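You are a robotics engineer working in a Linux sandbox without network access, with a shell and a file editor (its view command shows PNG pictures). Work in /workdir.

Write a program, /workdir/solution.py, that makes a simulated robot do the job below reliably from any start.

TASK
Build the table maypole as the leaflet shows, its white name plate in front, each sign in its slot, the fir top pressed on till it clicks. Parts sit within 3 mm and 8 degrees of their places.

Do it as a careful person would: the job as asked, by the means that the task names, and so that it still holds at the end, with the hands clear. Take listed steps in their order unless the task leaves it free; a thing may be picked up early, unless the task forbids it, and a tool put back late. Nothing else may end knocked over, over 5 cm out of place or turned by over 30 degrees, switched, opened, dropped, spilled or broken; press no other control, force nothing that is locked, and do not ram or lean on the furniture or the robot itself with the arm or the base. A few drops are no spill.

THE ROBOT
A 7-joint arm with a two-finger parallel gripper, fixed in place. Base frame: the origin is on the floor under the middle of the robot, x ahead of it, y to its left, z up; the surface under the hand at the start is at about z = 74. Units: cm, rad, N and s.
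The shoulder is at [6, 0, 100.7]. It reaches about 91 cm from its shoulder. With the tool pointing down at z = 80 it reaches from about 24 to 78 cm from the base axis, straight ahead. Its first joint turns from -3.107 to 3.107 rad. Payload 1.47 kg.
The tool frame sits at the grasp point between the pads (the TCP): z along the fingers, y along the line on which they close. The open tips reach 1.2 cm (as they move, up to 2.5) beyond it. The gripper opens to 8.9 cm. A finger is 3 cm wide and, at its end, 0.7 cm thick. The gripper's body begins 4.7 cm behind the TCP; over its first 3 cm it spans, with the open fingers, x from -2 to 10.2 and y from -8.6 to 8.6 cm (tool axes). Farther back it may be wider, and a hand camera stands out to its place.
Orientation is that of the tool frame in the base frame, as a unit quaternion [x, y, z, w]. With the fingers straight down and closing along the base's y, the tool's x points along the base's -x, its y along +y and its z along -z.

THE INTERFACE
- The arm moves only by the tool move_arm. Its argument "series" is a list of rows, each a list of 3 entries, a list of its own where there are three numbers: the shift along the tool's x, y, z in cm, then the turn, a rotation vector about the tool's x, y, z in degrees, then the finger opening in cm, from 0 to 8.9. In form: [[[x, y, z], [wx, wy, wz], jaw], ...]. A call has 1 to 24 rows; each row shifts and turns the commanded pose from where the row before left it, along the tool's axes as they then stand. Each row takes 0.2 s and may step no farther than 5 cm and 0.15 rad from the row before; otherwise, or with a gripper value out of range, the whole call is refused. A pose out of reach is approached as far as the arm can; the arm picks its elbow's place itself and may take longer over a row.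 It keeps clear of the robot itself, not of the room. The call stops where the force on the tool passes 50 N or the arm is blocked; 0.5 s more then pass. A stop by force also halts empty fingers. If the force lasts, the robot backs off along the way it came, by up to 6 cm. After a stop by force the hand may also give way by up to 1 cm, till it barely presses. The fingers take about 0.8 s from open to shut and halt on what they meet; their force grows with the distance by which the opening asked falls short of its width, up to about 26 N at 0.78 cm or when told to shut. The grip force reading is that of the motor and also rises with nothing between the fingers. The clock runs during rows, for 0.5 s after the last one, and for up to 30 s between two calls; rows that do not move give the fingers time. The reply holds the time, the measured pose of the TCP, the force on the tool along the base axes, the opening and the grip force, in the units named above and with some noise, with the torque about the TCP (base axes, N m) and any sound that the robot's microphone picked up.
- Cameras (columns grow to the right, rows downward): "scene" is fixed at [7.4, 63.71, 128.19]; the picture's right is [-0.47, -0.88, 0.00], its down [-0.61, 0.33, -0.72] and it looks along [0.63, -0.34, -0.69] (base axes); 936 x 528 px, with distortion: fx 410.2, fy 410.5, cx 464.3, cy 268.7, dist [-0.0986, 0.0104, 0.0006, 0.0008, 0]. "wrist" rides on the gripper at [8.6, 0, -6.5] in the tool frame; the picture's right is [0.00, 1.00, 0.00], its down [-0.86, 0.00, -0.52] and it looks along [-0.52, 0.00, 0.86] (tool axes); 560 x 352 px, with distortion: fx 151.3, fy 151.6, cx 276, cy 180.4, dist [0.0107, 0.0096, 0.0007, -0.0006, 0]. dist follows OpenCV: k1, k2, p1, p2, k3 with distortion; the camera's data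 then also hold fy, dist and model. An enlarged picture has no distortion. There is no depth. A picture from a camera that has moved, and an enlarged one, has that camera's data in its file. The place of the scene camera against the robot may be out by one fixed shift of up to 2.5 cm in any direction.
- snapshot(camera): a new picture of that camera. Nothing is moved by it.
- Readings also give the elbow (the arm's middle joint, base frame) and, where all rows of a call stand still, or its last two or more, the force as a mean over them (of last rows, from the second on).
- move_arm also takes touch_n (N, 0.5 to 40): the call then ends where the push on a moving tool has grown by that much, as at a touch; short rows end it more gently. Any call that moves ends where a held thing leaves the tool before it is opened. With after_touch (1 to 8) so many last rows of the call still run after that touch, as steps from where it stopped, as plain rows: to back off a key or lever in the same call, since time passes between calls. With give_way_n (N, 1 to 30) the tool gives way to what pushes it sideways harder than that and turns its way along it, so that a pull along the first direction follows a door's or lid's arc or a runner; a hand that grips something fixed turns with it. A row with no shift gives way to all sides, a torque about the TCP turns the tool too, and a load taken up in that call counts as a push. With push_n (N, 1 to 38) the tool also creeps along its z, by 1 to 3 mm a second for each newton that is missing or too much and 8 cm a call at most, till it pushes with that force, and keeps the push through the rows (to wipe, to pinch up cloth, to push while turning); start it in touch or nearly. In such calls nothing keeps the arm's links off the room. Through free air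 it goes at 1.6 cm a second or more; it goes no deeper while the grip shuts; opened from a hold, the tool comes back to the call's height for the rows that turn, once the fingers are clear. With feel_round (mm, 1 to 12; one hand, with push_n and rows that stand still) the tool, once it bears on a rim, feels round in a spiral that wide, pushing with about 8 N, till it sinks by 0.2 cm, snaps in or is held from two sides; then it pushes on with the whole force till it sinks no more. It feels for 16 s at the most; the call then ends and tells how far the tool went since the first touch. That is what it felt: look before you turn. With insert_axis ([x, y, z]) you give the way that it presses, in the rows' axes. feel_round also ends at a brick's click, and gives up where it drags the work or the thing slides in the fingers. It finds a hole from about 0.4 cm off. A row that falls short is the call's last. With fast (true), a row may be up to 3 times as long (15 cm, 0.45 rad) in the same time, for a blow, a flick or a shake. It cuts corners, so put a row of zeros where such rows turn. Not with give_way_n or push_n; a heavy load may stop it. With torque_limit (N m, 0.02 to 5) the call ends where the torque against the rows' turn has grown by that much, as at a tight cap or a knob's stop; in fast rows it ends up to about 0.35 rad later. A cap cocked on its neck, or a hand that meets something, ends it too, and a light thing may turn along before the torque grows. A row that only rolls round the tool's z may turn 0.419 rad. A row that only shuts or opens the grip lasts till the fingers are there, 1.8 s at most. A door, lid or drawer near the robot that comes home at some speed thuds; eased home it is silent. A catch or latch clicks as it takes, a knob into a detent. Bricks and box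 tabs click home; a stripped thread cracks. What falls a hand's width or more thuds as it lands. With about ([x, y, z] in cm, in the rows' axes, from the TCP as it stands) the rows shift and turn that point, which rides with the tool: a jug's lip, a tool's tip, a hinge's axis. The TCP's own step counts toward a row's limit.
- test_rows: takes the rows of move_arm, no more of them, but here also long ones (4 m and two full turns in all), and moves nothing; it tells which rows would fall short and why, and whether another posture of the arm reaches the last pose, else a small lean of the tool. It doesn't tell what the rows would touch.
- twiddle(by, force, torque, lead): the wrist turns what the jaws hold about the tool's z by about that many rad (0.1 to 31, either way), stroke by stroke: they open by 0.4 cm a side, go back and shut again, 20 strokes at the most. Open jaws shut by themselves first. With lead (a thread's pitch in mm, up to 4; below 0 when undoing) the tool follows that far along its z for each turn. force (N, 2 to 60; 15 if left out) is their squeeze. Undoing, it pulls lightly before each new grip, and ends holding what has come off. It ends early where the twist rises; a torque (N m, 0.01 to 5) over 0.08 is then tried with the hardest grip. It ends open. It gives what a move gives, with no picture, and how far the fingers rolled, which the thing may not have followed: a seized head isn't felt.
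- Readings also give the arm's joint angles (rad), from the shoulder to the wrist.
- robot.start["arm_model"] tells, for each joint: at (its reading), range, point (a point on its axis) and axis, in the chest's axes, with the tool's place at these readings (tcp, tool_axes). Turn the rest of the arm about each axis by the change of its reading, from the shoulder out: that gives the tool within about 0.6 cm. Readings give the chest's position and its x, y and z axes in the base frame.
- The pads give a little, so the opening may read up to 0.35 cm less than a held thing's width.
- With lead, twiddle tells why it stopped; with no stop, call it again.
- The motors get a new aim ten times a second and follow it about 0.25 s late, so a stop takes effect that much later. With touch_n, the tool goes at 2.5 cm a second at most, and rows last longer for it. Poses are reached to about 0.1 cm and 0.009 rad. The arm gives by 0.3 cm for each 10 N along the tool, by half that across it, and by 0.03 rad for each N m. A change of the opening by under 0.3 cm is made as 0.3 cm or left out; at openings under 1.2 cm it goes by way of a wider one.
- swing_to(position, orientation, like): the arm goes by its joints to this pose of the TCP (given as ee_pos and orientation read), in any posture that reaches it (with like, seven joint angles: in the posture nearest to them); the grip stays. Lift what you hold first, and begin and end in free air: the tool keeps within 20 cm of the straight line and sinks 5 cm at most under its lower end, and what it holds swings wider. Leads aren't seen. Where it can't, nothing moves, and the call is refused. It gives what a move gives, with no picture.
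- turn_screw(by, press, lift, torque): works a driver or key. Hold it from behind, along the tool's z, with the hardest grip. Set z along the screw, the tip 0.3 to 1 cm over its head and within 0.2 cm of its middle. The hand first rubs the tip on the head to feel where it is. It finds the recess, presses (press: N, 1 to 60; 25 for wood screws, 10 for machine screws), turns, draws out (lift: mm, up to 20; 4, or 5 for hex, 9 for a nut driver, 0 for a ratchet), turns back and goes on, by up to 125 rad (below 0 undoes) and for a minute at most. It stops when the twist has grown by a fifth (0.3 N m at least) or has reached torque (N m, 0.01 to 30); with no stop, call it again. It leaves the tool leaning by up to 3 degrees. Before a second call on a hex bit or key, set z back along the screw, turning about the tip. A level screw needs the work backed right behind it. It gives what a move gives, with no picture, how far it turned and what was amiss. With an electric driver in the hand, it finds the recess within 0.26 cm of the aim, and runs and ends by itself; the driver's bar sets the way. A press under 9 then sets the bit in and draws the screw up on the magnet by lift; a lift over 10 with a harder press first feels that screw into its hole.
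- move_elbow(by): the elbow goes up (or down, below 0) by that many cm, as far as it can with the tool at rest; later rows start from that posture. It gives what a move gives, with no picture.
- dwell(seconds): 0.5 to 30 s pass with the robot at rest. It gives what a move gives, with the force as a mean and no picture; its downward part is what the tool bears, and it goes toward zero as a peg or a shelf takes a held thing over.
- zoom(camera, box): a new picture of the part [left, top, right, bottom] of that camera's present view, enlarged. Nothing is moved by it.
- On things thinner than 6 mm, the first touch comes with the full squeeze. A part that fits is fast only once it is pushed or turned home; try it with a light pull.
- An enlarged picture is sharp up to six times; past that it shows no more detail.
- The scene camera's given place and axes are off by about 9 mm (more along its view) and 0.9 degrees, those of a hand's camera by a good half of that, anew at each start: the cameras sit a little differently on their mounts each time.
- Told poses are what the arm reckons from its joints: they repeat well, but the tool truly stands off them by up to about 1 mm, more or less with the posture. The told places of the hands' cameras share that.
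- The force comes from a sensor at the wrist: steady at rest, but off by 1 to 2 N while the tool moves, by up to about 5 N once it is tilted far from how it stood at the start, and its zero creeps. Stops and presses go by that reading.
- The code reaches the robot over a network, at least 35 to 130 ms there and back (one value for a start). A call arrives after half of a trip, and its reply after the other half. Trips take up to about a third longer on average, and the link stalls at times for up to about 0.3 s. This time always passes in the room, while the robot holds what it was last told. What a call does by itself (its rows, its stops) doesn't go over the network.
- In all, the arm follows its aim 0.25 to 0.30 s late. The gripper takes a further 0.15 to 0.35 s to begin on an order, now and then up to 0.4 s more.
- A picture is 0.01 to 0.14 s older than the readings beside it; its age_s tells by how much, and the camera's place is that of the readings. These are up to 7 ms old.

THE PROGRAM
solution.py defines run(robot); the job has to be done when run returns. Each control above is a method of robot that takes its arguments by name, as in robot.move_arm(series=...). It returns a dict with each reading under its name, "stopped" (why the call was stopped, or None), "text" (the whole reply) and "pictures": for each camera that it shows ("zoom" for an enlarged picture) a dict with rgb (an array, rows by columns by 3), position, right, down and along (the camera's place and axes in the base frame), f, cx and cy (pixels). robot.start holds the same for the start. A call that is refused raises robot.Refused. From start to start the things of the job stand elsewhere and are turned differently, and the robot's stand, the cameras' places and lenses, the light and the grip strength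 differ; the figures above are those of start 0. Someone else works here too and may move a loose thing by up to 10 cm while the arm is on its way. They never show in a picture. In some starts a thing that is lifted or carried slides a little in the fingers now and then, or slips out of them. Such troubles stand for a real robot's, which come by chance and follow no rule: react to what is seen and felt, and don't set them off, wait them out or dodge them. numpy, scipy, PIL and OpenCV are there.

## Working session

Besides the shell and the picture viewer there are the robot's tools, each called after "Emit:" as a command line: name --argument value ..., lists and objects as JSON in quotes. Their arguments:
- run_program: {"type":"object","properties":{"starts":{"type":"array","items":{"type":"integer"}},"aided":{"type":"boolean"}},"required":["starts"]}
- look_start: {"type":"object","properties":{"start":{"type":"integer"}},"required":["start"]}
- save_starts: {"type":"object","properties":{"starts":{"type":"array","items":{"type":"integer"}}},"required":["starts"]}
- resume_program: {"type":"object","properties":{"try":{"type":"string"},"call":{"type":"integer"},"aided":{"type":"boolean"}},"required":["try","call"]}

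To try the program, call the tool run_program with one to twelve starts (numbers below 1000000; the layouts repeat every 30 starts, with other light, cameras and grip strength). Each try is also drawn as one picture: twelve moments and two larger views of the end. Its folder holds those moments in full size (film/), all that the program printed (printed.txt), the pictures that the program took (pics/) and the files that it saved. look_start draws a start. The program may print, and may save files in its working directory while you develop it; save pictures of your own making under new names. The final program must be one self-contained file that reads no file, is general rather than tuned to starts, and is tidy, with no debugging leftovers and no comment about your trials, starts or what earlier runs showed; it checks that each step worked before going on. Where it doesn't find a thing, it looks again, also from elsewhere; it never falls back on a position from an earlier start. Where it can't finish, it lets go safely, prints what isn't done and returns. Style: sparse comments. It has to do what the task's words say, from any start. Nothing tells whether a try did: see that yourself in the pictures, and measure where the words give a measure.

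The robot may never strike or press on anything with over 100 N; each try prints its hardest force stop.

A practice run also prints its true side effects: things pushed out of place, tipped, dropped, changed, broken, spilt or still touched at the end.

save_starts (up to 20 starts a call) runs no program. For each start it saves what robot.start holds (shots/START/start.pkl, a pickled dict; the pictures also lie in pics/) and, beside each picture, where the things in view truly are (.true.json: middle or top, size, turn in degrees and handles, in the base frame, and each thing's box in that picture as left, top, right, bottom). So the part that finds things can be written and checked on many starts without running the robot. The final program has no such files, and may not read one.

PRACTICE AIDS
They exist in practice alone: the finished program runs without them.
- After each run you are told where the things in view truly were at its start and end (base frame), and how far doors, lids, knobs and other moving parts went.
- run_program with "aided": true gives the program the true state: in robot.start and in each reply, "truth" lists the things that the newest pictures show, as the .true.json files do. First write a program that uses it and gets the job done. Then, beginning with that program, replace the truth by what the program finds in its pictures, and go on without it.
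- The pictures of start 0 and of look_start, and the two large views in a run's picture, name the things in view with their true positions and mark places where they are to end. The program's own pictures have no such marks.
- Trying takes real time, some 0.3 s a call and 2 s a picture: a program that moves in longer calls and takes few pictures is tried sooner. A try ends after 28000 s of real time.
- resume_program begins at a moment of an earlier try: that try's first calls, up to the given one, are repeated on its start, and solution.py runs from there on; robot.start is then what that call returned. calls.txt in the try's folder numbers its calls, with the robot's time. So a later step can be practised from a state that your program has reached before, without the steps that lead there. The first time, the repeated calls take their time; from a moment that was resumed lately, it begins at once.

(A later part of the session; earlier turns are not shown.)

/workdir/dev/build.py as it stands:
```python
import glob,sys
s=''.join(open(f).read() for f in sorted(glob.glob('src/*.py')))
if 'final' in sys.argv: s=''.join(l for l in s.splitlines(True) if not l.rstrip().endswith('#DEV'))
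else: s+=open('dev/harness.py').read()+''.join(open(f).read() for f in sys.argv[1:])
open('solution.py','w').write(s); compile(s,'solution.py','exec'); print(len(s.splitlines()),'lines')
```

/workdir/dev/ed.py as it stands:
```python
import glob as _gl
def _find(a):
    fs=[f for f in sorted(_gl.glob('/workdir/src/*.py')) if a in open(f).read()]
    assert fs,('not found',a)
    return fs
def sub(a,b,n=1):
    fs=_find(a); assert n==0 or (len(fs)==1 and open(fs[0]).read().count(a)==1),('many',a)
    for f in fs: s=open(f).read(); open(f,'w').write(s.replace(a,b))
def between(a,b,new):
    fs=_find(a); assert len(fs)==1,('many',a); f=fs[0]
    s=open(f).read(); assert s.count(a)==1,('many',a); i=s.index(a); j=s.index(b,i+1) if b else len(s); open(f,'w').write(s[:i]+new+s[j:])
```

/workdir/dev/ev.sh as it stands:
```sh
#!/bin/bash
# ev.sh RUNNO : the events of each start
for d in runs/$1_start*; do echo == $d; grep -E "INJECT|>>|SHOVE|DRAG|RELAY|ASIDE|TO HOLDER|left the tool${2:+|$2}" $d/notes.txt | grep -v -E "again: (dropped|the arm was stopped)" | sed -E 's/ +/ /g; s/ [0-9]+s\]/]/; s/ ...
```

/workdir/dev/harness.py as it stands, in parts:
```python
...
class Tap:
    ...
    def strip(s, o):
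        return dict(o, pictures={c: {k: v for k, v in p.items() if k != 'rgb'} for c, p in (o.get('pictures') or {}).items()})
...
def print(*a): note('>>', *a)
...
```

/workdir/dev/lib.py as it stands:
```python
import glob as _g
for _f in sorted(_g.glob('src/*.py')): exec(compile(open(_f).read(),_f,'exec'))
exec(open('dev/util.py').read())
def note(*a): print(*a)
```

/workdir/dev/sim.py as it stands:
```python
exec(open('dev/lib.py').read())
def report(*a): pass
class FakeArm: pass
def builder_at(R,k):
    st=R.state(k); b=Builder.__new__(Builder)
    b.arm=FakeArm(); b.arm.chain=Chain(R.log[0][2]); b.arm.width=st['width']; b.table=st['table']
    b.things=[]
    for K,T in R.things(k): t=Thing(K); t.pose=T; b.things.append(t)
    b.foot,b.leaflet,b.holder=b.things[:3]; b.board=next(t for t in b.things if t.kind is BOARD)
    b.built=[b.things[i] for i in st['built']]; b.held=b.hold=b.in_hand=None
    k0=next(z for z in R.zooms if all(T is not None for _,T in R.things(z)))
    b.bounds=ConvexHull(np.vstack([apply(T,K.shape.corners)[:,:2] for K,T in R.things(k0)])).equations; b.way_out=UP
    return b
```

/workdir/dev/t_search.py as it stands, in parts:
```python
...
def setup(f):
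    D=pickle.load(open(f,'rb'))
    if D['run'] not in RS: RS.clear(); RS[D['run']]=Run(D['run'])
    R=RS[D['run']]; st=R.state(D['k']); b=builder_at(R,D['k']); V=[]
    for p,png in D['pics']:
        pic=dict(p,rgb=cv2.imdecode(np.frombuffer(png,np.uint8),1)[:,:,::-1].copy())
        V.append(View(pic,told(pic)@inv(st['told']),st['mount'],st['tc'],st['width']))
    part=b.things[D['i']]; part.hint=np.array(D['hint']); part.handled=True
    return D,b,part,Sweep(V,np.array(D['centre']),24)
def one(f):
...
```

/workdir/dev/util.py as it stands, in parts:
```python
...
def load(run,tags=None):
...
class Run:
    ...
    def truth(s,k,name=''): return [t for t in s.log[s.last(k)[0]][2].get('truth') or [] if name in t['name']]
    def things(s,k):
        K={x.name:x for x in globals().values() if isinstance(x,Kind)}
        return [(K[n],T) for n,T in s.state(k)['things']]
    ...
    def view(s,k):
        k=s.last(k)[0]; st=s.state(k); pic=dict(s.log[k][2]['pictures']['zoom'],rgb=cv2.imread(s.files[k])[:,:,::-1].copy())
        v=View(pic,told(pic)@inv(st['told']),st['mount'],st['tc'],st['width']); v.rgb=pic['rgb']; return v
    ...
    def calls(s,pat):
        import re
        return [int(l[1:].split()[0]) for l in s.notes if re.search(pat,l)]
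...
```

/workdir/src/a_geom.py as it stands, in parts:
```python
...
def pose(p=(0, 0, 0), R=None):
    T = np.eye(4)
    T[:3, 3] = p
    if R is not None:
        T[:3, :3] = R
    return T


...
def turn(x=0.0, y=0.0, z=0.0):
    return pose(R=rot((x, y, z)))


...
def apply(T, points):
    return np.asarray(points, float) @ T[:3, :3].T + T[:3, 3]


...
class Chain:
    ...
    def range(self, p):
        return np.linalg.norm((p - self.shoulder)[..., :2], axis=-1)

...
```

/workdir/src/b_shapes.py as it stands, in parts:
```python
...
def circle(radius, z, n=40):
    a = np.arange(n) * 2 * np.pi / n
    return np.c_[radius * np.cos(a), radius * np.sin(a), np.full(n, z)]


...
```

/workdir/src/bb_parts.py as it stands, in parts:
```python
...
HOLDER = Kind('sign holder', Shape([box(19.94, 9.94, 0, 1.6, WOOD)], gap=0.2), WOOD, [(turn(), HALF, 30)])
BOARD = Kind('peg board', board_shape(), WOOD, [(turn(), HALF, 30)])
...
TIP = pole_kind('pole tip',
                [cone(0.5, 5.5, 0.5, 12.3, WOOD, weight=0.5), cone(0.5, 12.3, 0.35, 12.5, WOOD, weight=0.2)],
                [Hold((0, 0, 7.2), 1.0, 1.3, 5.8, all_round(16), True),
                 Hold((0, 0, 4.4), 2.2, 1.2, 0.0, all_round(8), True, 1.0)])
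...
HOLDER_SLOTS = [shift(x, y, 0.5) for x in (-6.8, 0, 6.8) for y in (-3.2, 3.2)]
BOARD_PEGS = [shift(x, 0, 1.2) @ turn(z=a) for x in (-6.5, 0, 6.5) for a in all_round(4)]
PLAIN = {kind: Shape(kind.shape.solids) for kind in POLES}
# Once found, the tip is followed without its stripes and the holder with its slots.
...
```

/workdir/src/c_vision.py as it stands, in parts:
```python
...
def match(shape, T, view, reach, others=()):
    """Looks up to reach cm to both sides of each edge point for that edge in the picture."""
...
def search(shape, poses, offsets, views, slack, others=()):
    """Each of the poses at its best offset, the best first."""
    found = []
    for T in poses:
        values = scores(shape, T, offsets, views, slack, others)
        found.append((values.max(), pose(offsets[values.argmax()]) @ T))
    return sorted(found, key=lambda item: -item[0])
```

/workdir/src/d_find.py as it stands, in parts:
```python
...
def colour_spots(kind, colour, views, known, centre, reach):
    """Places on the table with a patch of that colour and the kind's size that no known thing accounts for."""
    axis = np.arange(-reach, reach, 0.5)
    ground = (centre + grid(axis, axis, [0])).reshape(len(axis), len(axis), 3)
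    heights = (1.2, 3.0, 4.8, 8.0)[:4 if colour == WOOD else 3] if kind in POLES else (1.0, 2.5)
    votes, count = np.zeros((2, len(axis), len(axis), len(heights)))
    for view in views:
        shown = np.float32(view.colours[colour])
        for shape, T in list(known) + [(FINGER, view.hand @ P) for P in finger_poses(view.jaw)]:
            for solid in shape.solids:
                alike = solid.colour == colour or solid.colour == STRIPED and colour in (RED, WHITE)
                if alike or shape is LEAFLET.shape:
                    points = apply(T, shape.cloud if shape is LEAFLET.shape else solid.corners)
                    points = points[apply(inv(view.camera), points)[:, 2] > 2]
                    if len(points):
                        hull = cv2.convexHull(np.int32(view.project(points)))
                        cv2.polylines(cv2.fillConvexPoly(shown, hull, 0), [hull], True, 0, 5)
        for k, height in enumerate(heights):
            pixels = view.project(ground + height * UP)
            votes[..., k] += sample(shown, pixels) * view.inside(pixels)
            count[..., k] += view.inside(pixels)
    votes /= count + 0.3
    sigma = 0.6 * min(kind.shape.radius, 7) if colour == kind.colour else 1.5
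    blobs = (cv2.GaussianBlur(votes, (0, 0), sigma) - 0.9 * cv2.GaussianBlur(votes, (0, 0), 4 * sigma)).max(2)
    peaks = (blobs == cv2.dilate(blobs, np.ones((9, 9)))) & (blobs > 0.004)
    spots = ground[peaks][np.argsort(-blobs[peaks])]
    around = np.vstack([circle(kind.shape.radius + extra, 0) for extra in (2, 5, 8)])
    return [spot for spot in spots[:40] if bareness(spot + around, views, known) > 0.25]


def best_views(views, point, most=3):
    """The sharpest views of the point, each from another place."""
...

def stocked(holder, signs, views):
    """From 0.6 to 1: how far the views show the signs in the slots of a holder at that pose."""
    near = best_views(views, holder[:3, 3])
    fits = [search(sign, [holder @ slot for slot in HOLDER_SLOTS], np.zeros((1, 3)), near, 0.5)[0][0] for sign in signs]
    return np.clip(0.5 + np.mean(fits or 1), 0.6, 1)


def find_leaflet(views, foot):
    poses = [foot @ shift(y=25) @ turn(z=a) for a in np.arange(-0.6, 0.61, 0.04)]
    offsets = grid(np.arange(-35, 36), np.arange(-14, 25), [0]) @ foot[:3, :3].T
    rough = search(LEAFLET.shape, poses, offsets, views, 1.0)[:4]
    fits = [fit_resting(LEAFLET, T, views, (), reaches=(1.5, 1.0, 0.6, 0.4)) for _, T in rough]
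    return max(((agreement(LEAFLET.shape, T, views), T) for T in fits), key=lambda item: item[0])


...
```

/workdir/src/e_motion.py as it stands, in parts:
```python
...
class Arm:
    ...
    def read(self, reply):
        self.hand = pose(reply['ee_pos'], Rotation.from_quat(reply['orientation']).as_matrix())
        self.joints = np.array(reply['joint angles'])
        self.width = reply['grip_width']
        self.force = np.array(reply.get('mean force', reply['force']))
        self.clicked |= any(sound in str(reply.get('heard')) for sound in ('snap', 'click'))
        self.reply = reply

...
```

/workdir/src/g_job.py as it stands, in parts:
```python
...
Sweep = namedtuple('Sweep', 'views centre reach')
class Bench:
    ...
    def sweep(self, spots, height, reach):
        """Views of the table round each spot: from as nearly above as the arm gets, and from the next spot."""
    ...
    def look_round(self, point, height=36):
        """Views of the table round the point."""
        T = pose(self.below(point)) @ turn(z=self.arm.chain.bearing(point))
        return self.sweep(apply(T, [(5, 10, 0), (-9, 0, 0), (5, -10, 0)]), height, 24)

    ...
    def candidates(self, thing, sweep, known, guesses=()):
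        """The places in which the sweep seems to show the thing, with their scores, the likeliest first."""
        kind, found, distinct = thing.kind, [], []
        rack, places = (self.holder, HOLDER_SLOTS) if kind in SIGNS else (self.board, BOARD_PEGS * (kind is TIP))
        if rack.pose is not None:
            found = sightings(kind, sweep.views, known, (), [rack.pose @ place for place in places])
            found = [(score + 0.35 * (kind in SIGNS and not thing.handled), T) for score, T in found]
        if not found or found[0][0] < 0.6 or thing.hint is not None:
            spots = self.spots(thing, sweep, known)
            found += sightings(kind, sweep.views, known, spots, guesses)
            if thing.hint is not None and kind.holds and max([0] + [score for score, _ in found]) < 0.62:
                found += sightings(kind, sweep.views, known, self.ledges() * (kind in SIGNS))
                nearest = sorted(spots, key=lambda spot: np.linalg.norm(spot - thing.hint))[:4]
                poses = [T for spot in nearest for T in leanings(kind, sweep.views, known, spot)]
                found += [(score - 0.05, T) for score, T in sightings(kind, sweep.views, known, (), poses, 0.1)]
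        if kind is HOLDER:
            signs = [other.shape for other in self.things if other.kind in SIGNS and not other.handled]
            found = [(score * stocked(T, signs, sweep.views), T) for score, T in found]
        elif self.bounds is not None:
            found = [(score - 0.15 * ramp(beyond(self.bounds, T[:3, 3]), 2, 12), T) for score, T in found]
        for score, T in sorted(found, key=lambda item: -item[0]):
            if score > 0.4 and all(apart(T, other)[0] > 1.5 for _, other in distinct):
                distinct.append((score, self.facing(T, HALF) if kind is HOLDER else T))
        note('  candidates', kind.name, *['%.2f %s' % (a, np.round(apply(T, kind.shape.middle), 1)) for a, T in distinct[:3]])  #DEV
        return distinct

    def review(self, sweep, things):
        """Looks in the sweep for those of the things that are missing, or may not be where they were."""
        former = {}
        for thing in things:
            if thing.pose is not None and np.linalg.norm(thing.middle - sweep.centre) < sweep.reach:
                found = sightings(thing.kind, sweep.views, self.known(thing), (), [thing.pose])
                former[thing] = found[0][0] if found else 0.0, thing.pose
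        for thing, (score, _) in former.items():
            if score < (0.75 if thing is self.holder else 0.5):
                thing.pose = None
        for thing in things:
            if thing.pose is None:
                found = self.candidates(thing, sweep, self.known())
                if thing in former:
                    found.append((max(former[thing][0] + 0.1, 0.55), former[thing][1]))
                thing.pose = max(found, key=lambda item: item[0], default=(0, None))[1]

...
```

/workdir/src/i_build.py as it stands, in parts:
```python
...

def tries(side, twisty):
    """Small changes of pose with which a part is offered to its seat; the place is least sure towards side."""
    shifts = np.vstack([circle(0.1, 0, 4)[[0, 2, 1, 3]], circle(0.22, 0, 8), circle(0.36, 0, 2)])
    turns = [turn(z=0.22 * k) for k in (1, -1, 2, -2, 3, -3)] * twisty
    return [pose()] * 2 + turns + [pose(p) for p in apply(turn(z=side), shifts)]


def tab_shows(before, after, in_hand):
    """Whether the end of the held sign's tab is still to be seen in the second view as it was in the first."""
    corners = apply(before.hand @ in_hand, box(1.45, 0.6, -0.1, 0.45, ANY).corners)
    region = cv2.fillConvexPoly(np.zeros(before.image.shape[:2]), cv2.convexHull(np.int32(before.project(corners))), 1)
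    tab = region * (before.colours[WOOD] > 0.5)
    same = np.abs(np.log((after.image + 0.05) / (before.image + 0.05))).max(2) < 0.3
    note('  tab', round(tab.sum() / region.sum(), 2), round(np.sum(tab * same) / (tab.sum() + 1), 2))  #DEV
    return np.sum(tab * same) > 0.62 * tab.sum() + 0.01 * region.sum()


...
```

```bash
cd /workdir && python3 - <<'E'
import re,glob,collections
import numpy as np
D=collections.defaultdict(list)
for f in glob.glob('runs/0[23]*/notes.txt'):
    if int(f[5:8])<28: continue
    for l in open(f):
        m=re.match(r'\[(\d+) \d+s\]\s+candidates ([a-z ]+?) ?(\d.*)?$',l.strip())
        if m and int(m[1])<60:
            s=[float(x) for x in re.findall(r'(\d\.\d\d) \[',m[3] or '')]+[0,0]
            D[m[2]].append((round(s[0]-s[1],2),s[0],f[5:16],re.sub(r' +',' ',m[3] or '')[:60]))
for k,v in D.items(): print(k,len(v),'min score',min(x[1] for x in v),[x[2:] for x in sorted(v)[:2]])
E
```

```text
sign holder 31 min score 0.69 [('030_start66', '0.70 [38.4 15.2 75. ] 0.57 [ 80.5 -28.8 74.8] 0.42 [ 71.7 -2'), ('029_start66', '0.69 [38.4 15.2 75. ] 0.53 [ 80.5 -28.8 74.8] 0.43 [ 71.7 -2')]
red bell sign 31 min score 0.92 [('030_start62', '0.92 [52.5 12.3 77.2] 0.47 [61.8 11.3 77.3] 0.47 [56.9 7.2 7'), ('033_start51', '0.92 [55. 13.7 77.1] 0.43 [53.2 22.9 77. ]')]
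yellow skep sign 31 min score 0.84 [('031_start38', '0.84 [42.9 11.1 77. ] 0.50 [42.2 -2.7 77.1] 0.46 [49.5 10.7 '), ('032_start38', '0.91 [43. 11.1 76.9] 0.54 [42.3 -2.7 77.1]')]
blue stein sign 31 min score 0.83 [('033_start51', '0.83 [58.7 18.9 77.1] 0.43 [53.2 22.9 77. ]'), ('031_start38', '0.87 [49.2 3.9 77.1] 0.46 [49.5 10.7 77.1]')]
green fir sign 31 min score 0.9 [('031_start38', '0.90 [42.2 -2.7 77.1] 0.46 [49.5 10.7 77.1]'), ('030_start62', '0.97 [56.9 7.2 77.2] 0.47 [61.8 11.3 77.3]')]
white heart sign 31 min score 0.96 [('031_start38', '0.98 [48.6 -3. 77. ] 0.80 [49.6 10.7 77.1]'), ('032_start38', '0.97 [48.6 -3. 77. ] 0.77 [49.6 10.8 77. ]')]
black flower sign 31 min score 0.69 [('031_start43', '0.69 [43.8 39.6 77.1]'), ('028_start33', '0.71 [40.2 24.3 77. ]')]
peg board 31 min score 0.72 [('029_start66', '0.73 [52.9 69. 75.2] 0.71 [ 80.8 -26.8 75.1] 0.55 [ 71.9 -26'), ('031_start38', '0.72 [53.6 56.9 75.4] 0.69 [ 81.2 -36.6 75.2] 0.62 [ 69.4 -3')]
pole tip 31 min score 0.6 [('030_start78', '0.60 [24. 60.5 81.2]'), ('028_start33', '0.61 [24.7 55.5 81.6]')]
pole section 62 min score 0.48 [('029_start60', '0.59 [16.2 52. 78.5] 0.59 [21.3 80. 79.2]'), ('029_start57', '0.67 [49.9 50.4 78.3] 0.67 [34.4 73.7 78.2]')]
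long cross arm 31 min score 0.73 [('029_start60', '0.81 [26.4 58.9 74.7] 0.67 [16.5 43.5 74.9]'), ('029_start57', '0.89 [15.6 62.4 74.5] 0.72 [15.8 62.6 75.7] 0.56 [20.1 58.6 ')]
short cross arm 31 min score 0.73 [('031_start38', '0.79 [62.8 28.5 74.5] 0.65 [62.4 28.8 75.1]'), ('032_start46', '0.86 [30.4 61.9 74.6] 0.45 [13.4 49.3 76. ]')]
large wreath 31 min score 0.59 [('030_start54', '0.63 [61.3 28.8 75.5] 0.54 [61.3 29. 75.3]'), ('032_start38', '0.63 [59.3 9.5 75.4] 0.52 [59.3 9.5 75.4]')]
small wreath 31 min score 0.52 [('028_start33', '0.68 [69.4 7.7 75.5] 0.55 [69.4 7.7 75.5]'), ('030_start54', '0.62 [37.5 17.3 75.4] 0.44 [39.4 31.4 76.5] 0.43 [39. 31.3 7')]
fir top 31 min score 0.59 [('033_start41', '0.67 [69.1 0.5 77.1] 0.53 [68.8 1. 76.4]'), ('030_start62', '0.61 [68.4 8. 75.3] 0.46 [68.4 8. 76.1]')]
```

```bash
cd /workdir && python3 - <<'E'
exec(open('dev/ed.py').read())
sub('''PLAIN = {kind''','''RACKS = {HOLDER: (SIGNS, HOLDER_SLOTS), BOARD: ([TIP], BOARD_PEGS)}
PLAIN = {kind''')
between("def stocked(","def find_leaflet(",'''def stocked(rack, T, kinds, views):
    """From 0.6 to 1: how far the views show on a rack at T those of the kinds that belong there."""
    (wares, places), near = RACKS[rack], best_views(views, T[:3, 3])
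    fits = [search(kind.shape, [T @ place for place in places], np.zeros((1, 3)), near, 0.5)[0][0]
            for kind in kinds if kind in wares]
    return np.clip(0.5 + np.mean(fits or 1), 0.6, 1)


''')
between("        if kind is HOLDER:\n            signs","        elif self.bounds is not None:",'''        if kind in RACKS:
            untouched = [other.kind for other in self.things if not other.handled]
            found = [(score * stocked(kind, T, untouched, sweep.views), T) for score, T in found]
''')
sub("& (blobs > 0.004)\n","& (blobs > 0.004)\n    peaks &= np.linalg.norm(ground - centre, axis=2) < reach\n")
sub("(5, -10, 0)]), height, 24)","(5, -10, 0)]), height, 28)")
sub("np.linalg.norm(thing.middle - sweep.centre) < sweep.reach:","np.linalg.norm(thing.middle - sweep.centre) < sweep.reach - 4:")
between("def tries(","def tab_shows(",'''def tries(side, twisty):
    """Small changes of pose with which a part is offered to its seat; the place is least sure towards side."""
    shifts = np.vstack([circle(0.1, 0, 4)[[0, 2, 1, 3]], circle(0.22, 0, 8), circle(0.36, 0, 2)])
    shifts = [pose(p) for p in apply(turn(z=side), shifts)]
    turns = [turn(z=0.125 * k * way) for k in range(1, 7) for way in (1, -1) if twisty]
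    return [pose()] * 2 + turns[:4] + shifts[:4] + turns[4:] + shifts[4:]


''')
E
sed -i "s/np.array(D\['centre'\]),24)/np.array(D['centre']),28)/" dev/t_search.py
cat > dev/t_survey.py <<'E'
import os; os.environ['OMP_NUM_THREADS']=os.environ['OPENBLAS_NUM_THREADS']='1'
exec(open('dev/sim.py').read())
cv2.setNumThreads(1)
N=[]
def note(*a): N.append(' '.join(map(str,a)))
def one(d):
    N.clear()
    R=Run(d[5:]); k0=R.calls('views')[0]; k=R.calls('candidates')[0]; b=builder_at(R,k); b.bounds=None
    V=[R.view(z) for z in R.zooms if k0<z<=k]
    b.review(Sweep(V,apply(b.foot.pose,(0,5.5,0)),62),b.things[2:])
    tr=[t for z in R.zooms if k0<z<=k for t in R.truth(z)]
    E=[(min(np.linalg.norm(t.middle-x['centre']) for x in tr if t.kind.name in x['name']) if t.pose is not None else 99,t.kind.name) for t in b.things[2:]]
    return '%s worst %.2f %s | %s'%(d[5:],*max(E),[' '.join(n.split()[3:])[:70] for n in N if 'board' in n])
if __name__=='__main__':
    from multiprocessing import Pool
    with Pool(2) as p: print(*p.map(one,sorted(glob.glob('runs/%s_start*'%sys.argv[1]))),sep='\n')
E
time python3 dev/t_survey.py 03[23]
```

```text
Still running in the background as job /tmp/bash_jobs.1000/f148435788c6 (pid 26157).
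```

```bash
cd /workdir && time timeout 575 python3 dev/t_search.py all
```

```text
76 first 76 missed 0
real	8m34.798s
user	12m27.161s
sys	0m3.374s
```

```bash
cat /tmp/bash_jobs.1000/f148435788c6/std*; cd /workdir; python3 dev/build.py dev/x_slip.py
```

```text
real	14m1.735s
user	21m54.644s
sys	1m23.678s
032_start38 worst 0.43 pole section | ['0.72 [53.6 56.9 75.3]']
032_start44 worst 0.57 pole section | ['0.77 [18.8 66.2 75.3]']
032_start45 worst 0.35 pole section | ['0.79 [18.8 64.4 75.1]']
032_start46 worst 0.42 long cross arm | ['0.80 [36. 73.3 75.3]']
032_start47 worst 0.72 pole section | ['0.87 [14.7 62.5 75.2]']
032_start49 worst 0.31 pole section | ['0.80 [19.7 69.1 75.3]']
033_start41 worst 0.47 green fir sign | ['0.73 [24.9 58.5 75.3]']
033_start50 worst 0.20 black flower sign | ['0.86 [31.9 65.2 75.2]']
033_start51 worst 0.42 long cross arm | ['0.75 [28.9 69. 75.2]']
033_start53 worst 0.54 pole tip | ['0.88 [26.4 64.1 75.1]']
033_start55 worst 0.25 peg board | ['0.80 [56.1 46.1 75.4]']
033_start56 worst 0.69 long cross arm | ['0.85 [16. 82.1 75.5]']
2297 lines
```

Emit:
run_program --starts '[58,59,30,32,34,36]' --aided true

```text
start 58: the program ran to its end; ended at 2310 s after 1444 calls; force stops 1, the hardest at 50 N; side effects: none; picture: runs/034_start58/film.png
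truly, at the start (base frame, cm): striped pole section middle [30.5, 67.5, 78.2], turned -153.0 degrees; long cross arm middle [15.3, 40.6, 74.6], turned -28.0 degrees; striped pole section middle [14.6, 61.0, 78.2], turned -5.0 degrees; short cross arm middle [18.4, 49.4, 74.6], turned -33.0 degrees; striped pole tip middle [29.9, 53.7, 81.4], turned -25.0 degrees; blue stein sign middle [54.7, 7.5, 77.0], turned -19.0 degrees; yellow skep sign middle [46.1, 3.7, 77.0], turned -19.0 degrees; white heart sign middle [61.1, 5.3, 77.0], turned -19.0 degrees; green fir sign middle [59.0, -0.8, 77.0], turned -19.0 degrees; red bell sign middle [52.5, 1.5, 77.0], turned -19.0 degrees; black flower sign middle [48.2, 9.7, 77.0], turned -19.0 degrees; large wreath middle [46.0, 44.8, 75.4], turned -159.0 degrees; small wreath middle [51.6, 27.2, 75.4], turned -166.0 degrees; little fir top middle [79.4, 11.6, 76.8], turned -62.0 degrees; maypole foot middle [37.5, 31.8, 76.1], turned -45.0 degrees; peg board middle [29.9, 53.7, 75.2], turned -25.0 degrees
truly, at the end (base frame, cm): striped pole section middle [37.5, 31.8, 80.6], turned 137.0 degrees; long cross arm middle [37.5, 31.8, 82.5], turned -45.0 degrees; striped pole section middle [37.5, 31.8, 87.3], turned -44.0 degrees; short cross arm middle [37.5, 31.9, 89.2], turned -46.0 degrees; striped pole tip middle [37.5, 31.8, 96.0], turned 44.0 degrees; blue stein sign middle [31.2, 38.2, 84.5], turned 135.0 degrees; yellow skep sign middle [34.3, 35.1, 84.5], turned -44.0 degrees; white heart sign middle [40.7, 28.6, 84.5], turned -47.0 degrees; green fir sign middle [43.8, 25.5, 84.5], turned -45.0 degrees; red bell sign middle [34.3, 35.2, 91.2], turned -46.0 degrees; black flower sign middle [40.7, 28.6,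 91.2], turned -45.0 degrees; large wreath middle [37.5, 31.8, 96.7], turned 134.0 degrees; small wreath middle [37.5, 31.8, 99.5], turned -134.0 degrees; little fir top middle [37.5, 31.8, 103.8], turned -23.0 degrees

start 59: the program ran to its end; ended at 1789 s after 1031 calls; force stops 0; side effects: none; picture: runs/034_start59/film.png
truly, at the start (base frame, cm): striped pole section middle [17.9, 66.6, 78.2], turned 139.0 degrees; long cross arm middle [15.3, 43.1, 74.6], turned 91.0 degrees; striped pole section middle [38.9, 44.1, 78.2], turned 144.0 degrees; short cross arm middle [0.9, 63.6, 74.6], turned -67.0 degrees; striped pole tip middle [22.6, 55.5, 81.4], turned -49.0 degrees; blue stein sign middle [51.8, 15.0, 77.0], turned -45.0 degrees; yellow skep sign middle [42.4, 15.3, 77.0], turned -45.0 degrees; white heart sign middle [56.6, 10.2, 77.0], turned -45.0 degrees; green fir sign middle [52.0, 5.7, 77.0], turned -45.0 degrees; red bell sign middle [47.2, 10.5, 77.0], turned -45.0 degrees; black flower sign middle [46.9, 19.8, 77.0], turned -45.0 degrees; large wreath middle [46.3, -1.2, 75.4], turned -151.0 degrees; small wreath middle [50.6, 28.6, 75.4], turned -30.0 degrees; little fir top middle [66.6, 12.5, 76.8], turned -68.0 degrees; peg board middle [22.6, 55.5, 75.2], turned -49.0 degrees; maypole foot middle [33.9, 35.4, 76.1], turned -45.0 degrees
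truly, at the end (base frame, cm): striped pole section middle [33.9, 35.4, 87.3], turned 135.0 degrees; long cross arm middle [34.0, 35.3, 82.5], turned 135.0 degrees; striped pole section middle [33.9, 35.3, 80.6], turned 135.0 degrees; short cross arm middle [33.9, 35.4, 89.2], turned -45.0 degrees; striped pole tip middle [33.9, 35.4, 96.0], turned -45.0 degrees; blue stein sign middle [27.5, 41.7, 84.5], turned -44.0 degrees; yellow skep sign middle [30.7, 38.6, 84.5], turned -44.0 degrees; white heart sign middle [37.2, 32.2, 84.5], turned -44.0 degrees; green fir sign middle [40.4, 29.0, 84.5], turned -44.0 degrees; red bell sign middle [30.7, 38.6, 91.2], turned -44.0 degrees; black flower sign middle [37.1, 32.1, 91.2], turned -46.0 degrees; large wreath middle [33.9, 35.4, 96.7], turned -135.0 degrees; small wreath middle [33.2, 36.2, 102.9], turned -40.0 degrees; little fir top middle [66.6, 12.5, 76.8], turned -68.0 degrees

start 30: the program ran to its end; ended at 2678 s after 1696 calls; force stops 0; side effects: none; picture: runs/034_start30/film.png
truly, at the start (base frame, cm): striped pole section middle [21.5, 80.0, 78.2], turned 86.0 degrees; long cross arm middle [26.3, 59.0, 74.6], turned 107.0 degrees; striped pole section middle [16.0, 52.2, 78.2], turned 22.0 degrees; short cross arm middle [16.4, 43.6, 74.6], turned -76.0 degrees; striped pole tip middle [37.4, 63.7, 81.4], turned -43.0 degrees; blue stein sign middle [53.8, 17.1, 77.0], turned -34.0 degrees; yellow skep sign middle [44.6, 15.6, 77.0], turned -34.0 degrees; white heart sign middle [59.4, 13.3, 77.0], turned -34.0 degrees; green fir sign middle [55.8, 8.0, 77.0], turned -34.0 degrees; red bell sign middle [50.2, 11.8, 77.0], turned -34.0 degrees; black flower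 sign middle [48.2, 20.9, 77.0], turned -34.0 degrees; large wreath middle [56.8, 33.8, 75.4], turned -154.0 degrees; small wreath middle [68.0, 15.1, 75.4], turned -121.0 degrees; little fir top middle [76.7, 24.9, 75.3], turned 128.0 degrees; sign holder middle [52.0, 14.4, 74.8], turned -34.0 degrees
truly, at the end (base frame, cm): striped pole section middle [41.0, 42.5, 87.3], turned -45.0 degrees; long cross arm middle [41.0, 42.5, 82.5], turned 135.0 degrees; striped pole section middle [41.0, 42.5, 80.6], turned -45.0 degrees; short cross arm middle [41.0, 42.5, 89.2], turned -44.0 degrees; striped pole tip middle [41.0, 42.5, 96.0], turned -45.0 degrees; blue stein sign middle [34.7, 48.8, 84.5], turned -46.0 degrees; yellow skep sign middle [37.9, 45.7, 84.5], turned -45.0 degrees; white heart sign middle [44.3, 39.2, 84.5], turned 135.0 degrees; green fir sign middle [47.3, 36.1, 84.5], turned -43.0 degrees; red bell sign middle [37.7, 45.7, 91.2], turned -43.0 degrees; black flower sign middle [44.3, 39.3, 91.2], turned -45.0 degrees; large wreath middle [41.0, 42.6, 96.7], turned -135.0 degrees; small wreath middle [41.0, 42.5, 99.5], turned -45.0 degrees; little fir top middle [41.0, 42.5, 103.8], turned -146.0 degrees

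start 32: the program ran to its end; ended at 3078 s after 2077 calls; force stops 0; side effects: none; picture: runs/034_start32/film.png
truly, at the start (base frame, cm): striped pole section middle [23.1, 43.7, 79.4], turned 123.0 degrees; long cross arm middle [19.3, 44.9, 74.6], turned -24.0 degrees; striped pole section middle [12.8, 68.9, 78.2], turned 130.0 degrees; short cross arm middle [26.8, 61.1, 74.6], turned 157.0 degrees; striped pole tip middle [35.5, 65.6, 81.4], turned -44.0 degrees; blue stein sign middle [57.2, 16.5, 77.0], turned -51.0 degrees; yellow skep sign middle [48.0, 17.7, 77.0], turned -51.0 degrees; white heart sign middle [61.6, 11.3, 77.0], turned -51.0 degrees; green fir sign middle [56.6, 7.2, 77.0], turned -51.0 degrees; red bell sign middle [52.3, 12.4, 77.0], turned -51.0 degrees; black flower sign middle [52.9, 21.8, 77.0], turned -51.0 degrees; large wreath middle [36.4, 27.2, 75.4], turned -149.0 degrees; small wreath middle [64.3, 29.2, 75.4], turned -70.0 degrees; little fir top middle [68.4, 8.0, 75.3], turned 140.0 degrees; maypole foot middle [41.0, 42.4, 76.1], turned -45.0 degrees; peg board middle [35.5, 65.6, 75.2], turned -44.0 degrees
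truly, at the end (base frame, cm): striped pole section middle [41.0, 42.4, 80.6], turned 135.0 degrees; long cross arm middle [41.0, 42.4, 82.5], turned -45.0 degrees; striped pole section middle [41.0, 42.4, 87.3], turned 135.0 degrees; short cross arm middle [41.0, 42.4, 89.2], turned 134.0 degrees; striped pole tip middle [41.0, 42.4, 96.0], turned 135.0 degrees; blue stein sign middle [34.6, 48.8, 84.5], turned -45.0 degrees; yellow skep sign middle [37.7, 45.7, 84.5], turned -45.0 degrees; white heart sign middle [44.3, 39.2, 84.5], turned -45.0 degrees; green fir sign middle [47.4, 36.0, 84.5], turned -45.0 degrees; red bell sign middle [37.8, 45.7, 91.2], turned -46.0 degrees; black flower sign middle [44.2, 39.1, 91.2], turned 134.0 degrees; large wreath middle [41.0, 42.4, 96.7], turned -136.0 degrees; small wreath middle [41.0, 42.4, 99.5], turned 42.0 degrees; little fir top middle [41.0, 42.4, 103.8], turned -49.0 degrees

start 34: the program ran to its end; ended at 1863 s after 1173 calls; force stops 0; side effects: mp wreath0 on the floor; picture: runs/034_start34/film.png
truly, at the start (base frame, cm): striped pole section middle [11.3, 43.0, 79.4], turned 61.0 degrees; long cross arm middle [9.8, 43.8, 74.6], turned -46.0 degrees; striped pole section middle [26.7, 58.3, 78.2], turned 163.0 degrees; short cross arm middle [23.3, 47.6, 74.6], turned -130.0 degrees; striped pole tip middle [23.7, 69.7, 81.4], turned -59.0 degrees; blue stein sign middle [51.3, 25.4, 77.0], turned -71.0 degrees; yellow skep sign middle [43.0, 29.7, 77.0], turned -71.0 degrees; white heart sign middle [53.5, 19.0, 77.0], turned -71.0 degrees; green fir sign middle [47.5, 16.9, 77.0], turned -71.0 degrees; red bell sign middle [45.2, 23.3, 77.0], turned -71.0 degrees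; black flower sign middle [49.1, 31.8, 77.0], turned -71.0 degrees; large wreath middle [76.5, 27.3, 75.4], turned 49.0 degrees; small wreath middle [39.0, 13.8, 75.4], turned -114.0 degrees; little fir top middle [62.6, 17.4, 75.3], turned 29.0 degrees; sign holder middle [48.3, 24.4, 74.8], turned -71.0 degrees; maypole foot middle [33.9, 42.4, 76.1], turned -45.0 degrees
truly, at the end (base frame, cm): striped pole section middle [34.0, 42.4, 80.6], turned 135.0 degrees; long cross arm middle [33.9, 42.4, 82.5], turned -44.0 degrees; striped pole section middle [34.0, 42.4, 87.3], turned 137.0 degrees; short cross arm middle [34.0, 42.4, 89.2], turned -44.0 degrees; striped pole tip middle [34.0, 42.4, 96.0], turned -43.0 degrees; blue stein sign middle [27.5, 48.7, 84.5], turned -42.0 degrees; yellow skep sign middle [30.7, 45.6, 84.5], turned -43.0 degrees; white heart sign middle [37.2, 39.2, 84.5], turned -44.0 degrees; green fir sign middle [40.3, 36.1, 84.5], turned 136.0 degrees; red bell sign middle [30.7, 45.6, 91.2], turned -44.0 degrees; black flower sign middle [37.3, 39.2, 91.2], turned -45.0 degrees; small wreath middle [39.0, 13.8, 75.4], turned -114.0 degrees; little fir top middle [62.6, 17.4, 75.3], turned 29.0 degrees

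start 36: the program ran to its end; ended at 1907 s after 1259 calls; force stops 0; side effects: none; picture: runs/034_start36/film.png
truly, at the start (base frame, cm): striped pole section middle [60.7, 33.6, 78.2], turned -107.0 degrees; long cross arm middle [38.5, 66.2, 74.6], turned -55.0 degrees; striped pole section middle [65.5, 65.4, 78.2], turned -167.0 degrees; short cross arm middle [38.6, 46.5, 74.6], turned -171.0 degrees; striped pole tip middle [52.8, 68.9, 81.4], turned -90.0 degrees; blue stein sign middle [41.3, 14.1, 77.0], turned -110.0 degrees; yellow skep sign middle [37.6, 22.7, 77.0], turned -110.0 degrees; white heart sign middle [38.9, 7.7, 77.0], turned -110.0 degrees; green fir sign middle [32.9, 9.9, 77.0], turned -110.0 degrees; red bell sign middle [35.3, 16.3, 77.0], turned -110.0 degrees; black flower sign middle [43.6, 20.5, 77.0], turned -110.0 degrees; large wreath middle [57.0, 18.5, 75.4], turned 163.0 degrees; small wreath middle [75.0, -8.9, 75.4], turned 145.0 degrees; little fir top middle [58.2, 8.1, 76.8], turned -54.0 degrees; maypole foot middle [49.0, 36.0, 76.1], turned -90.0 degrees; sign holder middle [38.3, 15.2, 74.8], turned -110.0 degrees
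truly, at the end (base frame, cm): striped pole section middle [49.1, 36.0, 87.3], turned 179.0 degrees; long cross arm middle [49.0, 35.9, 82.5], turned 89.0 degrees; striped pole section middle [49.0, 36.0, 80.6], turned 90.0 degrees; short cross arm middle [49.1, 36.0, 89.2], turned -90.0 degrees; striped pole tip middle [49.0, 36.0, 96.0], turned -91.0 degrees; white heart sign middle [49.0, 31.4, 84.5], turned -91.0 degrees; green fir sign middle [48.9, 27.0, 84.5], turned -90.0 degrees; red bell sign middle [49.1, 40.6, 91.2], turned -89.0 degrees; black flower sign middle [49.1, 31.4, 91.2], turned 91.0 degrees; large wreath middle [49.0, 36.0, 96.7], turned -179.0 degrees; small wreath middle [49.1, 36.0, 99.5], turned -175.0 degrees; little fir top middle [49.0, 36.0, 103.8], turned -35.0 degrees
```

```bash
cd /workdir; python3 dev/judge.py 034; grep -c INJECT runs/034*/notes.txt | tr '\n' ' '; dev/ev.sh 034 "passed|force" | grep -v "RELAY\|TO HOLDER" | cut -c1-110
```

```text
034_start30 | large wr 0.20 | fir sign 2.00 | section low 0.00
034_start32 | heart 0.07 | small wr 3.00 | section low 0.00
034_start34 | large wr 99.22 | small wr 21.00 | large wr 90.00
034_start36 | stein 0.14 | small wr 5.00 | section low 0.00
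034_start58 | bell 0.16 | section low 2.00 | section low 0.00
034_start59 | fir top 48.19 | small wr 5.00 | small wr 43.00
runs/034_start30/notes.txt:4 runs/034_start32/notes.txt:5 runs/034_start34/notes.txt:4 runs/034_start36/notes.txt:3 runs/034_start58/notes.txt:6 runs/034_start59/notes.txt:4 == runs/034_start30
[74] INJECT drop pole section [-32. 14. 15.] [(([-26.8, 8.1, 1.1]), 90), (([-24.9, -10.3, 4.2]), 0)]
[92] SHOVE [27.07 72.14 77.98] [2. -8.78 0.] [.13 .12 -.98] [0. 0. 7.]
[113] SHOVE [25.27 60.07 78.17] [4.63 -1.9 0.] [-.06 -0. -1.] [0. 0. 7.]
[135] SHOVE [26.5 60.45 78.14] [4.24 -2.65 0.] [-.03 -.02 -1.] [0. 0. 7.]
[317] INJECT drop white heart sign [23. -3. 15.] [(([33.8, 2.7, .3]), 90)]
[348] >> the white heart sign cannot be set in this grip
[351] ASIDE [36.65 25.6 74.32] 1.57
[399] >> the white heart sign is not to be made out in the fingers
[404] ASIDE [34.54 29.1 74.32] 1.57
[429] >> the white heart sign cannot be set in this grip
[432] ASIDE [34.85 29.06 74.32] 1.57
[497] >> the white heart sign slid in the fingers
[500] >> the white heart sign cannot be set in this grip
[503] !! SLIP thud [34.03, 30.6, 89.08] .0
[556] >> the white heart sign is not to be made out in the fingers
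[561] ASIDE [34.68 29.09 74.32] 1.57
[629] >> the white heart sign cannot be set in this grip
[631] ASIDE [34.66 29.09 74.32] 1.57
[686] >> the white heart sign cannot be set in this grip
[689] ASIDE [33.83 29.04 74.32] 1.57
[758] !! SLIP thud [47.62, 30.79, 92.55] .0
[984] >> the pole section is no longer where it was
[1038] >> the pole section cannot be set in this grip
[1042] ASIDE [19.62 60.3 74.04] .0
[1206] INJECT drop red bell sign [24. -10. 13.] [(([28.3, -9.6, 3.3]), 90)]
[1509] INJECT drop fir top [32. 0. 12.] [(([46. , -1.2, 1.3]), 113)]
[1694] >> The maypole is built.
== runs/034_start32
[104] >> the long cross arm is no longer where it was
[147] INJECT drop long cross arm [-16. -3. 11.] [(([-16.8, -3.8, 1.7]), 5)]
[324] INJECT drop blue stein sign [-9. 0. 16.] [(([-9.1, 0. , 10.5]), 1)]
[362] INJECT drop green fir sign [9. 4. 16.] [(([20.3, 3.4, 1.7]), 90)]
[413] >> the green fir sign slid in the fingers
[461] DRAG [45.36 32.93 77.3] [1.52 -5.8 0.] [.17 .44 -.88] [-1.74 -4.6 9.28]
[759] !! SLIP None [51.91, 27.02, 88.78] 2.26
[1036] >> the black flower sign does not find its seat
[1043] !! SLIP thud [20.89, 51.27, 90.08] .0
[1124] !! SLIP None [46.03, 16.12, 80.43] .0
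[1129] >> the black flower sign is not in the fingers as it should be
[1196] >> the black flower sign is no longer where it was
   (x3)
[1409] >> the black flower sign does not find its seat
[1418] ASIDE [15.27 51.07 74.12] .86
[1557] INJECT drop pole tip [-2. -0. 28.] [(([-1.8, -.4, 22.1]), 0)]
[1573] >> the pole tip slid in the fingers
[1576] !! SLIP None [35.68, 38.47, 103.19] .0
[1802] INJECT drop small wreath [-2. -0. 33.] [(([-36.6, -4.6, 1.7]), 137)]
[2076] >> The maypole is built.
== runs/034_start34
[111] INJECT drop pole section [-8. -6. 20.] [(([-5.6, -11.1, 1.1]), 90), (([-16.3, 6.2, 4.2]), 0)]
[365] INJECT drop blue stein sign [4. 5. 19.] [(([12.6, 6.6, .3]), 90)]
[384] DRAG [48.57 38.12 76.99] [1.96 -.42 0.] [-0. -0. -1.] [0. 0. 7.]
[462] >> the blue stein sign slid in the fingers
[513] INJECT drop green fir sign [15. -4. 15.] [(([17. , -1.9, 1.9]), 90)]
[530] >> the hand cannot get at the green fir sign
   (x6)
[599] DRAG [44.09 28.96 78.59] [-8.91 -1.25 0.] [-0. 0. -1.] [0. 0. 7.]
[644] !! SLIP thud [14.29, 42.66, 81.87] 3.89
[1105] INJECT drop large wreath [-2. -3. 33.] [(([-26.5, 23.7, -70.]), 89)]
[1172] >> Stopped: the large wreath is nowhere to be seen.
[1172] >> Not in place: large wreath, small wreath, fir top.
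== runs/034_start36
[158] INJECT drop long cross arm [-9. 3. 15.] [(([-8.9, 3.9, 1.]), 90)]
[438] INJECT drop green fir sign [9. 1. 18.] [(([6.8, 12.6, .3]), 90)]
[502] !! SLIP thud [53.82, 25.28, 105.0] 1.34
[539] !! SLIP None [67.99, 5.93, 82.8] .0
[577] >> the green fir sign slid in the fingers
[701] !! SLIP thud [38.68, 46.45, 97.63] .0
[822] INJECT drop black flower sign [5. -3. 22.] [(([8.2, -8.9, .3]), 90)]
[1258] >> The maypole is built.
== runs/034_start58
[265] INJECT drop blue stein sign [1. 5. 17.] [(([4.2, 12.3, .3]), 90)]
[458] INJECT drop pole section [-2. 0. 19.] [(([.1, 0. , 6.6]), 0), (([-1.6, .3, 13.3]), 0)]
[642] INJECT drop short cross arm [0. -4. 21.] [(([-.9, -9.3, .6]), 180)]
[802] >> the black flower sign slid in the fingers
[858] INJECT drop pole tip [2. 0. 28.] [(([1.9, .3, 22.]), 0)]
[872] !! SLIP None [37.41, 31.92, 104.49] .0
[1085] INJECT drop large wreath [-2. 19. 36.] [(([-1.6, 19.3, 1.4]), 0)]
[1171] INJECT drop small wreath [23. -0. 12.] [(([23.8, -3.1, 1.6]), 137)]
[1199] !! SLIP None [50.3, 10.23, 82.42] .0
[1200] >> the small wreath is not in the fingers as it should be
[1228] >> the small wreath is no longer where it was
[1243] !! SLIP None [49.53, 12.12, 78.92] 1.16
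[1248] !! SLIP thud [55.99, 14.66, 92.5] .0
[1443] >> The maypole is built.
== runs/034_start59
[100] >> the long cross arm is no longer where it was
[177] INJECT drop yellow skep sign [15. -4. 16.] [(([14.6, -3.7, 2.5]), 1)]
[306] INJECT drop blue stein sign [-9. 0. 19.] [(([-9. , -.1, 10.4]), 0)]
[345] INJECT drop green fir sign [11. -3. 15.] [(([8.6, -2.6, .3]), 90)]
[364] DRAG [38.16 26.17 77.2] [-6.03 -5.26 0.] [-.1 .72 -.69] [1.01 -7.56 7.21]
[872] INJECT drop small wreath [-0. -0. 33.] [(([-1.1, -.1, 28.9]), 43)]
[945] >> the hand cannot get at the small wreath
   (x4)
[1030] >> Stopped: the small wreath is nowhere to be seen.
[1030] >> Not in place: small wreath, fir top.
```

```bash
cd /workdir && cat dev/show.sh; python3 - <<'E'
import pickle
L=pickle.load(open('runs/034_start58/log.pkl','rb'))
import numpy as np
for k,l in enumerate(L):
    o=l[2]
    if 'force' in o and np.linalg.norm(o['force'])>14 or o.get('stopped') and 'asked' not in o['stopped']: print(k,o['force'],o['ee_pos'],o['stopped'])
E
grep -n "STEP" runs/034_start58/notes.txt | cut -c1-45 | tr '\n' ' ' | cut -c1-700; echo; dev/show.sh 034_start30 330 505 "take|candid" | cut -c1-175
```

```text
#!/bin/bash
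# show.sh RUN from to [grep -v pattern]
awk -v a=$2 -v b=$3 '{n=substr($1,2)+0; if(n>=a&&n<=b)print}' runs/$1/notes.txt | grep -Ev "${4:-XXXX}" | sed -E 's/ +/ /g; s/ [0-9]+s\]/]/; s/\[ /[/g; s/ \]/]/g; s/([^0-9])0\.([0-9])/\1.\2/g' | cut -c1-190
872 [0.4, -0.1, -0.3] [37.41, 31.92, 104.49] stopped in row 18: the held thing left the tool; the commanded pose is now the measured one
1199 [0.2, -0.4, 0.0] [50.3, 10.23, 82.42] stopped in row 8: the held thing left the tool; the commanded pose is now the measured one
1243 [-0.5, -0.4, 0.6] [49.53, 12.12, 78.92] stopped in row 1: the force on the tool passed its limit at 50 N (the readings are from after the stop); the commanded pose is now the measured one
1248 [0.1, -0.1, -0.7] [55.99, 14.66, 92.5] stopped in row 1: the held thing left the tool; the commanded pose is now the measured one
1384 [-0.1, 0.1, 15.0] [37.64, 31.99, 109.08] None
1385 [0.0, -0.1, 16.3] [37.64, 32.04, 109.0] None
21:[50 61s] STEP pole section 33:[100 161s] STEP long cross arm 45:[148 235s] STEP yellow skep sign 58:[193 296s] STEP white heart sign 71:[240 359s] STEP blue stein sign 109:[385 570s] STEP green fir sign 122:[425 629s] STEP pole section 153:[592 910s] STEP MEND long cross arm 155:[596 917s] STEP MEND yellow skep sign 158:[601 925s] STEP MEND white heart sign 161:[605 929s] STEP MEND blue stein sign 164:[610 936s] STEP MEND green fir sign 167:[616 943s] STEP short cross arm 195:[721 1108s] STEP red bell sign 208:[772 1171s] STEP black flower sign 226:[825 1236s] STEP pole tip 258:[960 1461s] STEP MEND long cross arm 265:[990 1511s] STEP MEND yellow skep sign 268:[997 1521s] STEP MEND white 

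[332] inspect white heart sign .86 [67.35 20.76 74.32] lean 90 yaw -122.8 err [-.05 -.04 .02] yaw 56.0 tilt 90 .85 free (.00 -.01 -.09|.6 .7 -.1)
[332] grip 3.92 3.4 5.8 tilt -45 yaw 90.0 [0. 0. 6.]
[348] in hand white heart sign .65 [67.32 20.51 78.07] lean 94 yaw -121.3 err [-.08 -.09 .07] yaw 58.0 tilt 90 SLID [.58 .49 .64] (.03 .18 .06|1.2 4.0 -1.1)
[348] >> Trying again: the white heart sign cannot be set in this grip
[351] ASIDE [36.65 25.6 74.32] 1.5707963267948317
[365] inspect white heart sign .89 [34.39 26.7 74.32] lean 90 yaw -114.1 err [-.01 0. .02] yaw 65.0 tilt 90 .88 free (-.00 .00 .06|-.2 -.3 -.0)
[365] grip 4.01 3.4 5.8 tilt -45 yaw 90.0 [0. 0. 6.]
[377] in hand white heart sign .73 [34.34 26.4 77.04] lean 90 yaw -113.1 err [-.06 -.1 -.06] yaw 67.0 tilt 90 [.73 .69 .71] (.02 .14 .03|.3 .0 -.3)
[377] TO HOLDER [-6.8 -3.2 .5]
[383] mate (-.50 .64 -.00|.0 .0 -.1) .7 [-4. 4. 0.] [-4. -3. 0.]
[385] in hand white heart sign .66 [44.76 15.65 81.2] lean 0 yaw -32.7 err [.16 -.15 .1] yaw 147.0 tilt 1 [.66 .62 .6] (.03 .02 .02|-.0 .0 -.0)
[390] peck [-.05 -.02 -.1] -.13 [.1 .1 .6]
[397] peck [.07 .02 -.26] -.24 [-.5 .5 .4]
[399] in hand white heart sign .29 [44.76 15.64 78.71] lean 0 yaw -32.8 err [.16 -.16 .11] yaw 147.0 tilt 0 [.29 .22 .22] (.01 .01 .01|.0 -.0 .0)
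[399] >> Trying again: the white heart sign is not to be made out in the fingers
[404] ASIDE [34.54 29.1 74.32] 1.5707963267953406
[419] inspect white heart sign .89 [34.32 26.58 74.32] lean 90 yaw -2.5 err [.02 -.02 .02] yaw 176.0 tilt 90 .89 free (.00 -.00 .03|.3 -.1 -.0)
[419] grip 4.2 3.4 5.8 tilt -45 yaw 90.0 [0. 0. 6.]
[429] in hand white heart sign .68 [34.64 26.58 77.12] lean 93 yaw -1.2 err [.14 -.02 .02] yaw 178.0 tilt 90 SLID [.55 .63 .66] (.01 .19 .03|.9 2.7 -.9)
[429] >> Trying again: the white heart sign cannot be set in this grip
[432] ASIDE [34.85 29.06 74.32] 1.5707963265581744
[447] inspect white heart sign .86 [34.29 26.87 74.32] lean 90 yaw -11.0 err [-.01 -.03 .02] yaw 168.0 tilt 90 .87 free (.00 -.00 .10|.3 .5 -.0)
[447] RELAY [34.07 29.09 74.32] 1.5707962084199352 3.4 [0. 0. 6.]
[464] in hand white heart sign .64 [34.6 26.75 77.45] lean 91 yaw -10.0 err [.1 -.05 .15] yaw 169.0 tilt 90 SLID [.6 .56 .64] (.11 .19 -.08|.0 1.0 -1.1)
[476] inspect white heart sign .86 [34.28 26.52 74.32] lean 90 yaw 6.9 err [.08 -.08 .02] yaw -174.0 tilt 90 .86 free (.00 -.00 .11|-.1 -.4 .0)
[476] grip 4.11 3.4 5.8 tilt -45 yaw 90.0 [0. 0. 6.]
[486] in hand white heart sign .69 [34.47 26.64 77.12] lean 90 yaw 7.1 err [.07 -.06 .02] yaw -172.0 tilt 90 [.69 .62 .68] (.02 .12 .01|.0 .0 -.1)
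[486] TO HOLDER [-6.8 -3.2 .5]
[494] mate (-.19 -.10 -.06|.1 -.2 .1) .6 [0. 3. 0.] [0. -4. 0.]
[497] in hand white heart sign .70 [44.59 15.84 80.61] lean 8 yaw 147.9 err [-.11 .24 .11] yaw -33.0 tilt 1 SLID [.28 .65 .21] (.29 .04 .65|-.6 8.2 -.7)
[497] >> Trying again: the white heart sign slid in the fingers
[500] in hand white heart sign .77 [44.63 15.86 81.65] lean 8 yaw 147.9 err [-.07 .16 .15] yaw -33.0 tilt 1 [.77 .73 .68] (-.00 .00 .00|-.0 .0 -.0)
[500] >> Trying again: the white heart sign cannot be set in this grip
[503] !! move_arm stopped in row 9: the held thing left the tool; the commanded pose is now the measured one thud [34.03, 30.6, 89.08] .0
[503] >> Trying again: the arm was stopped on its way
```

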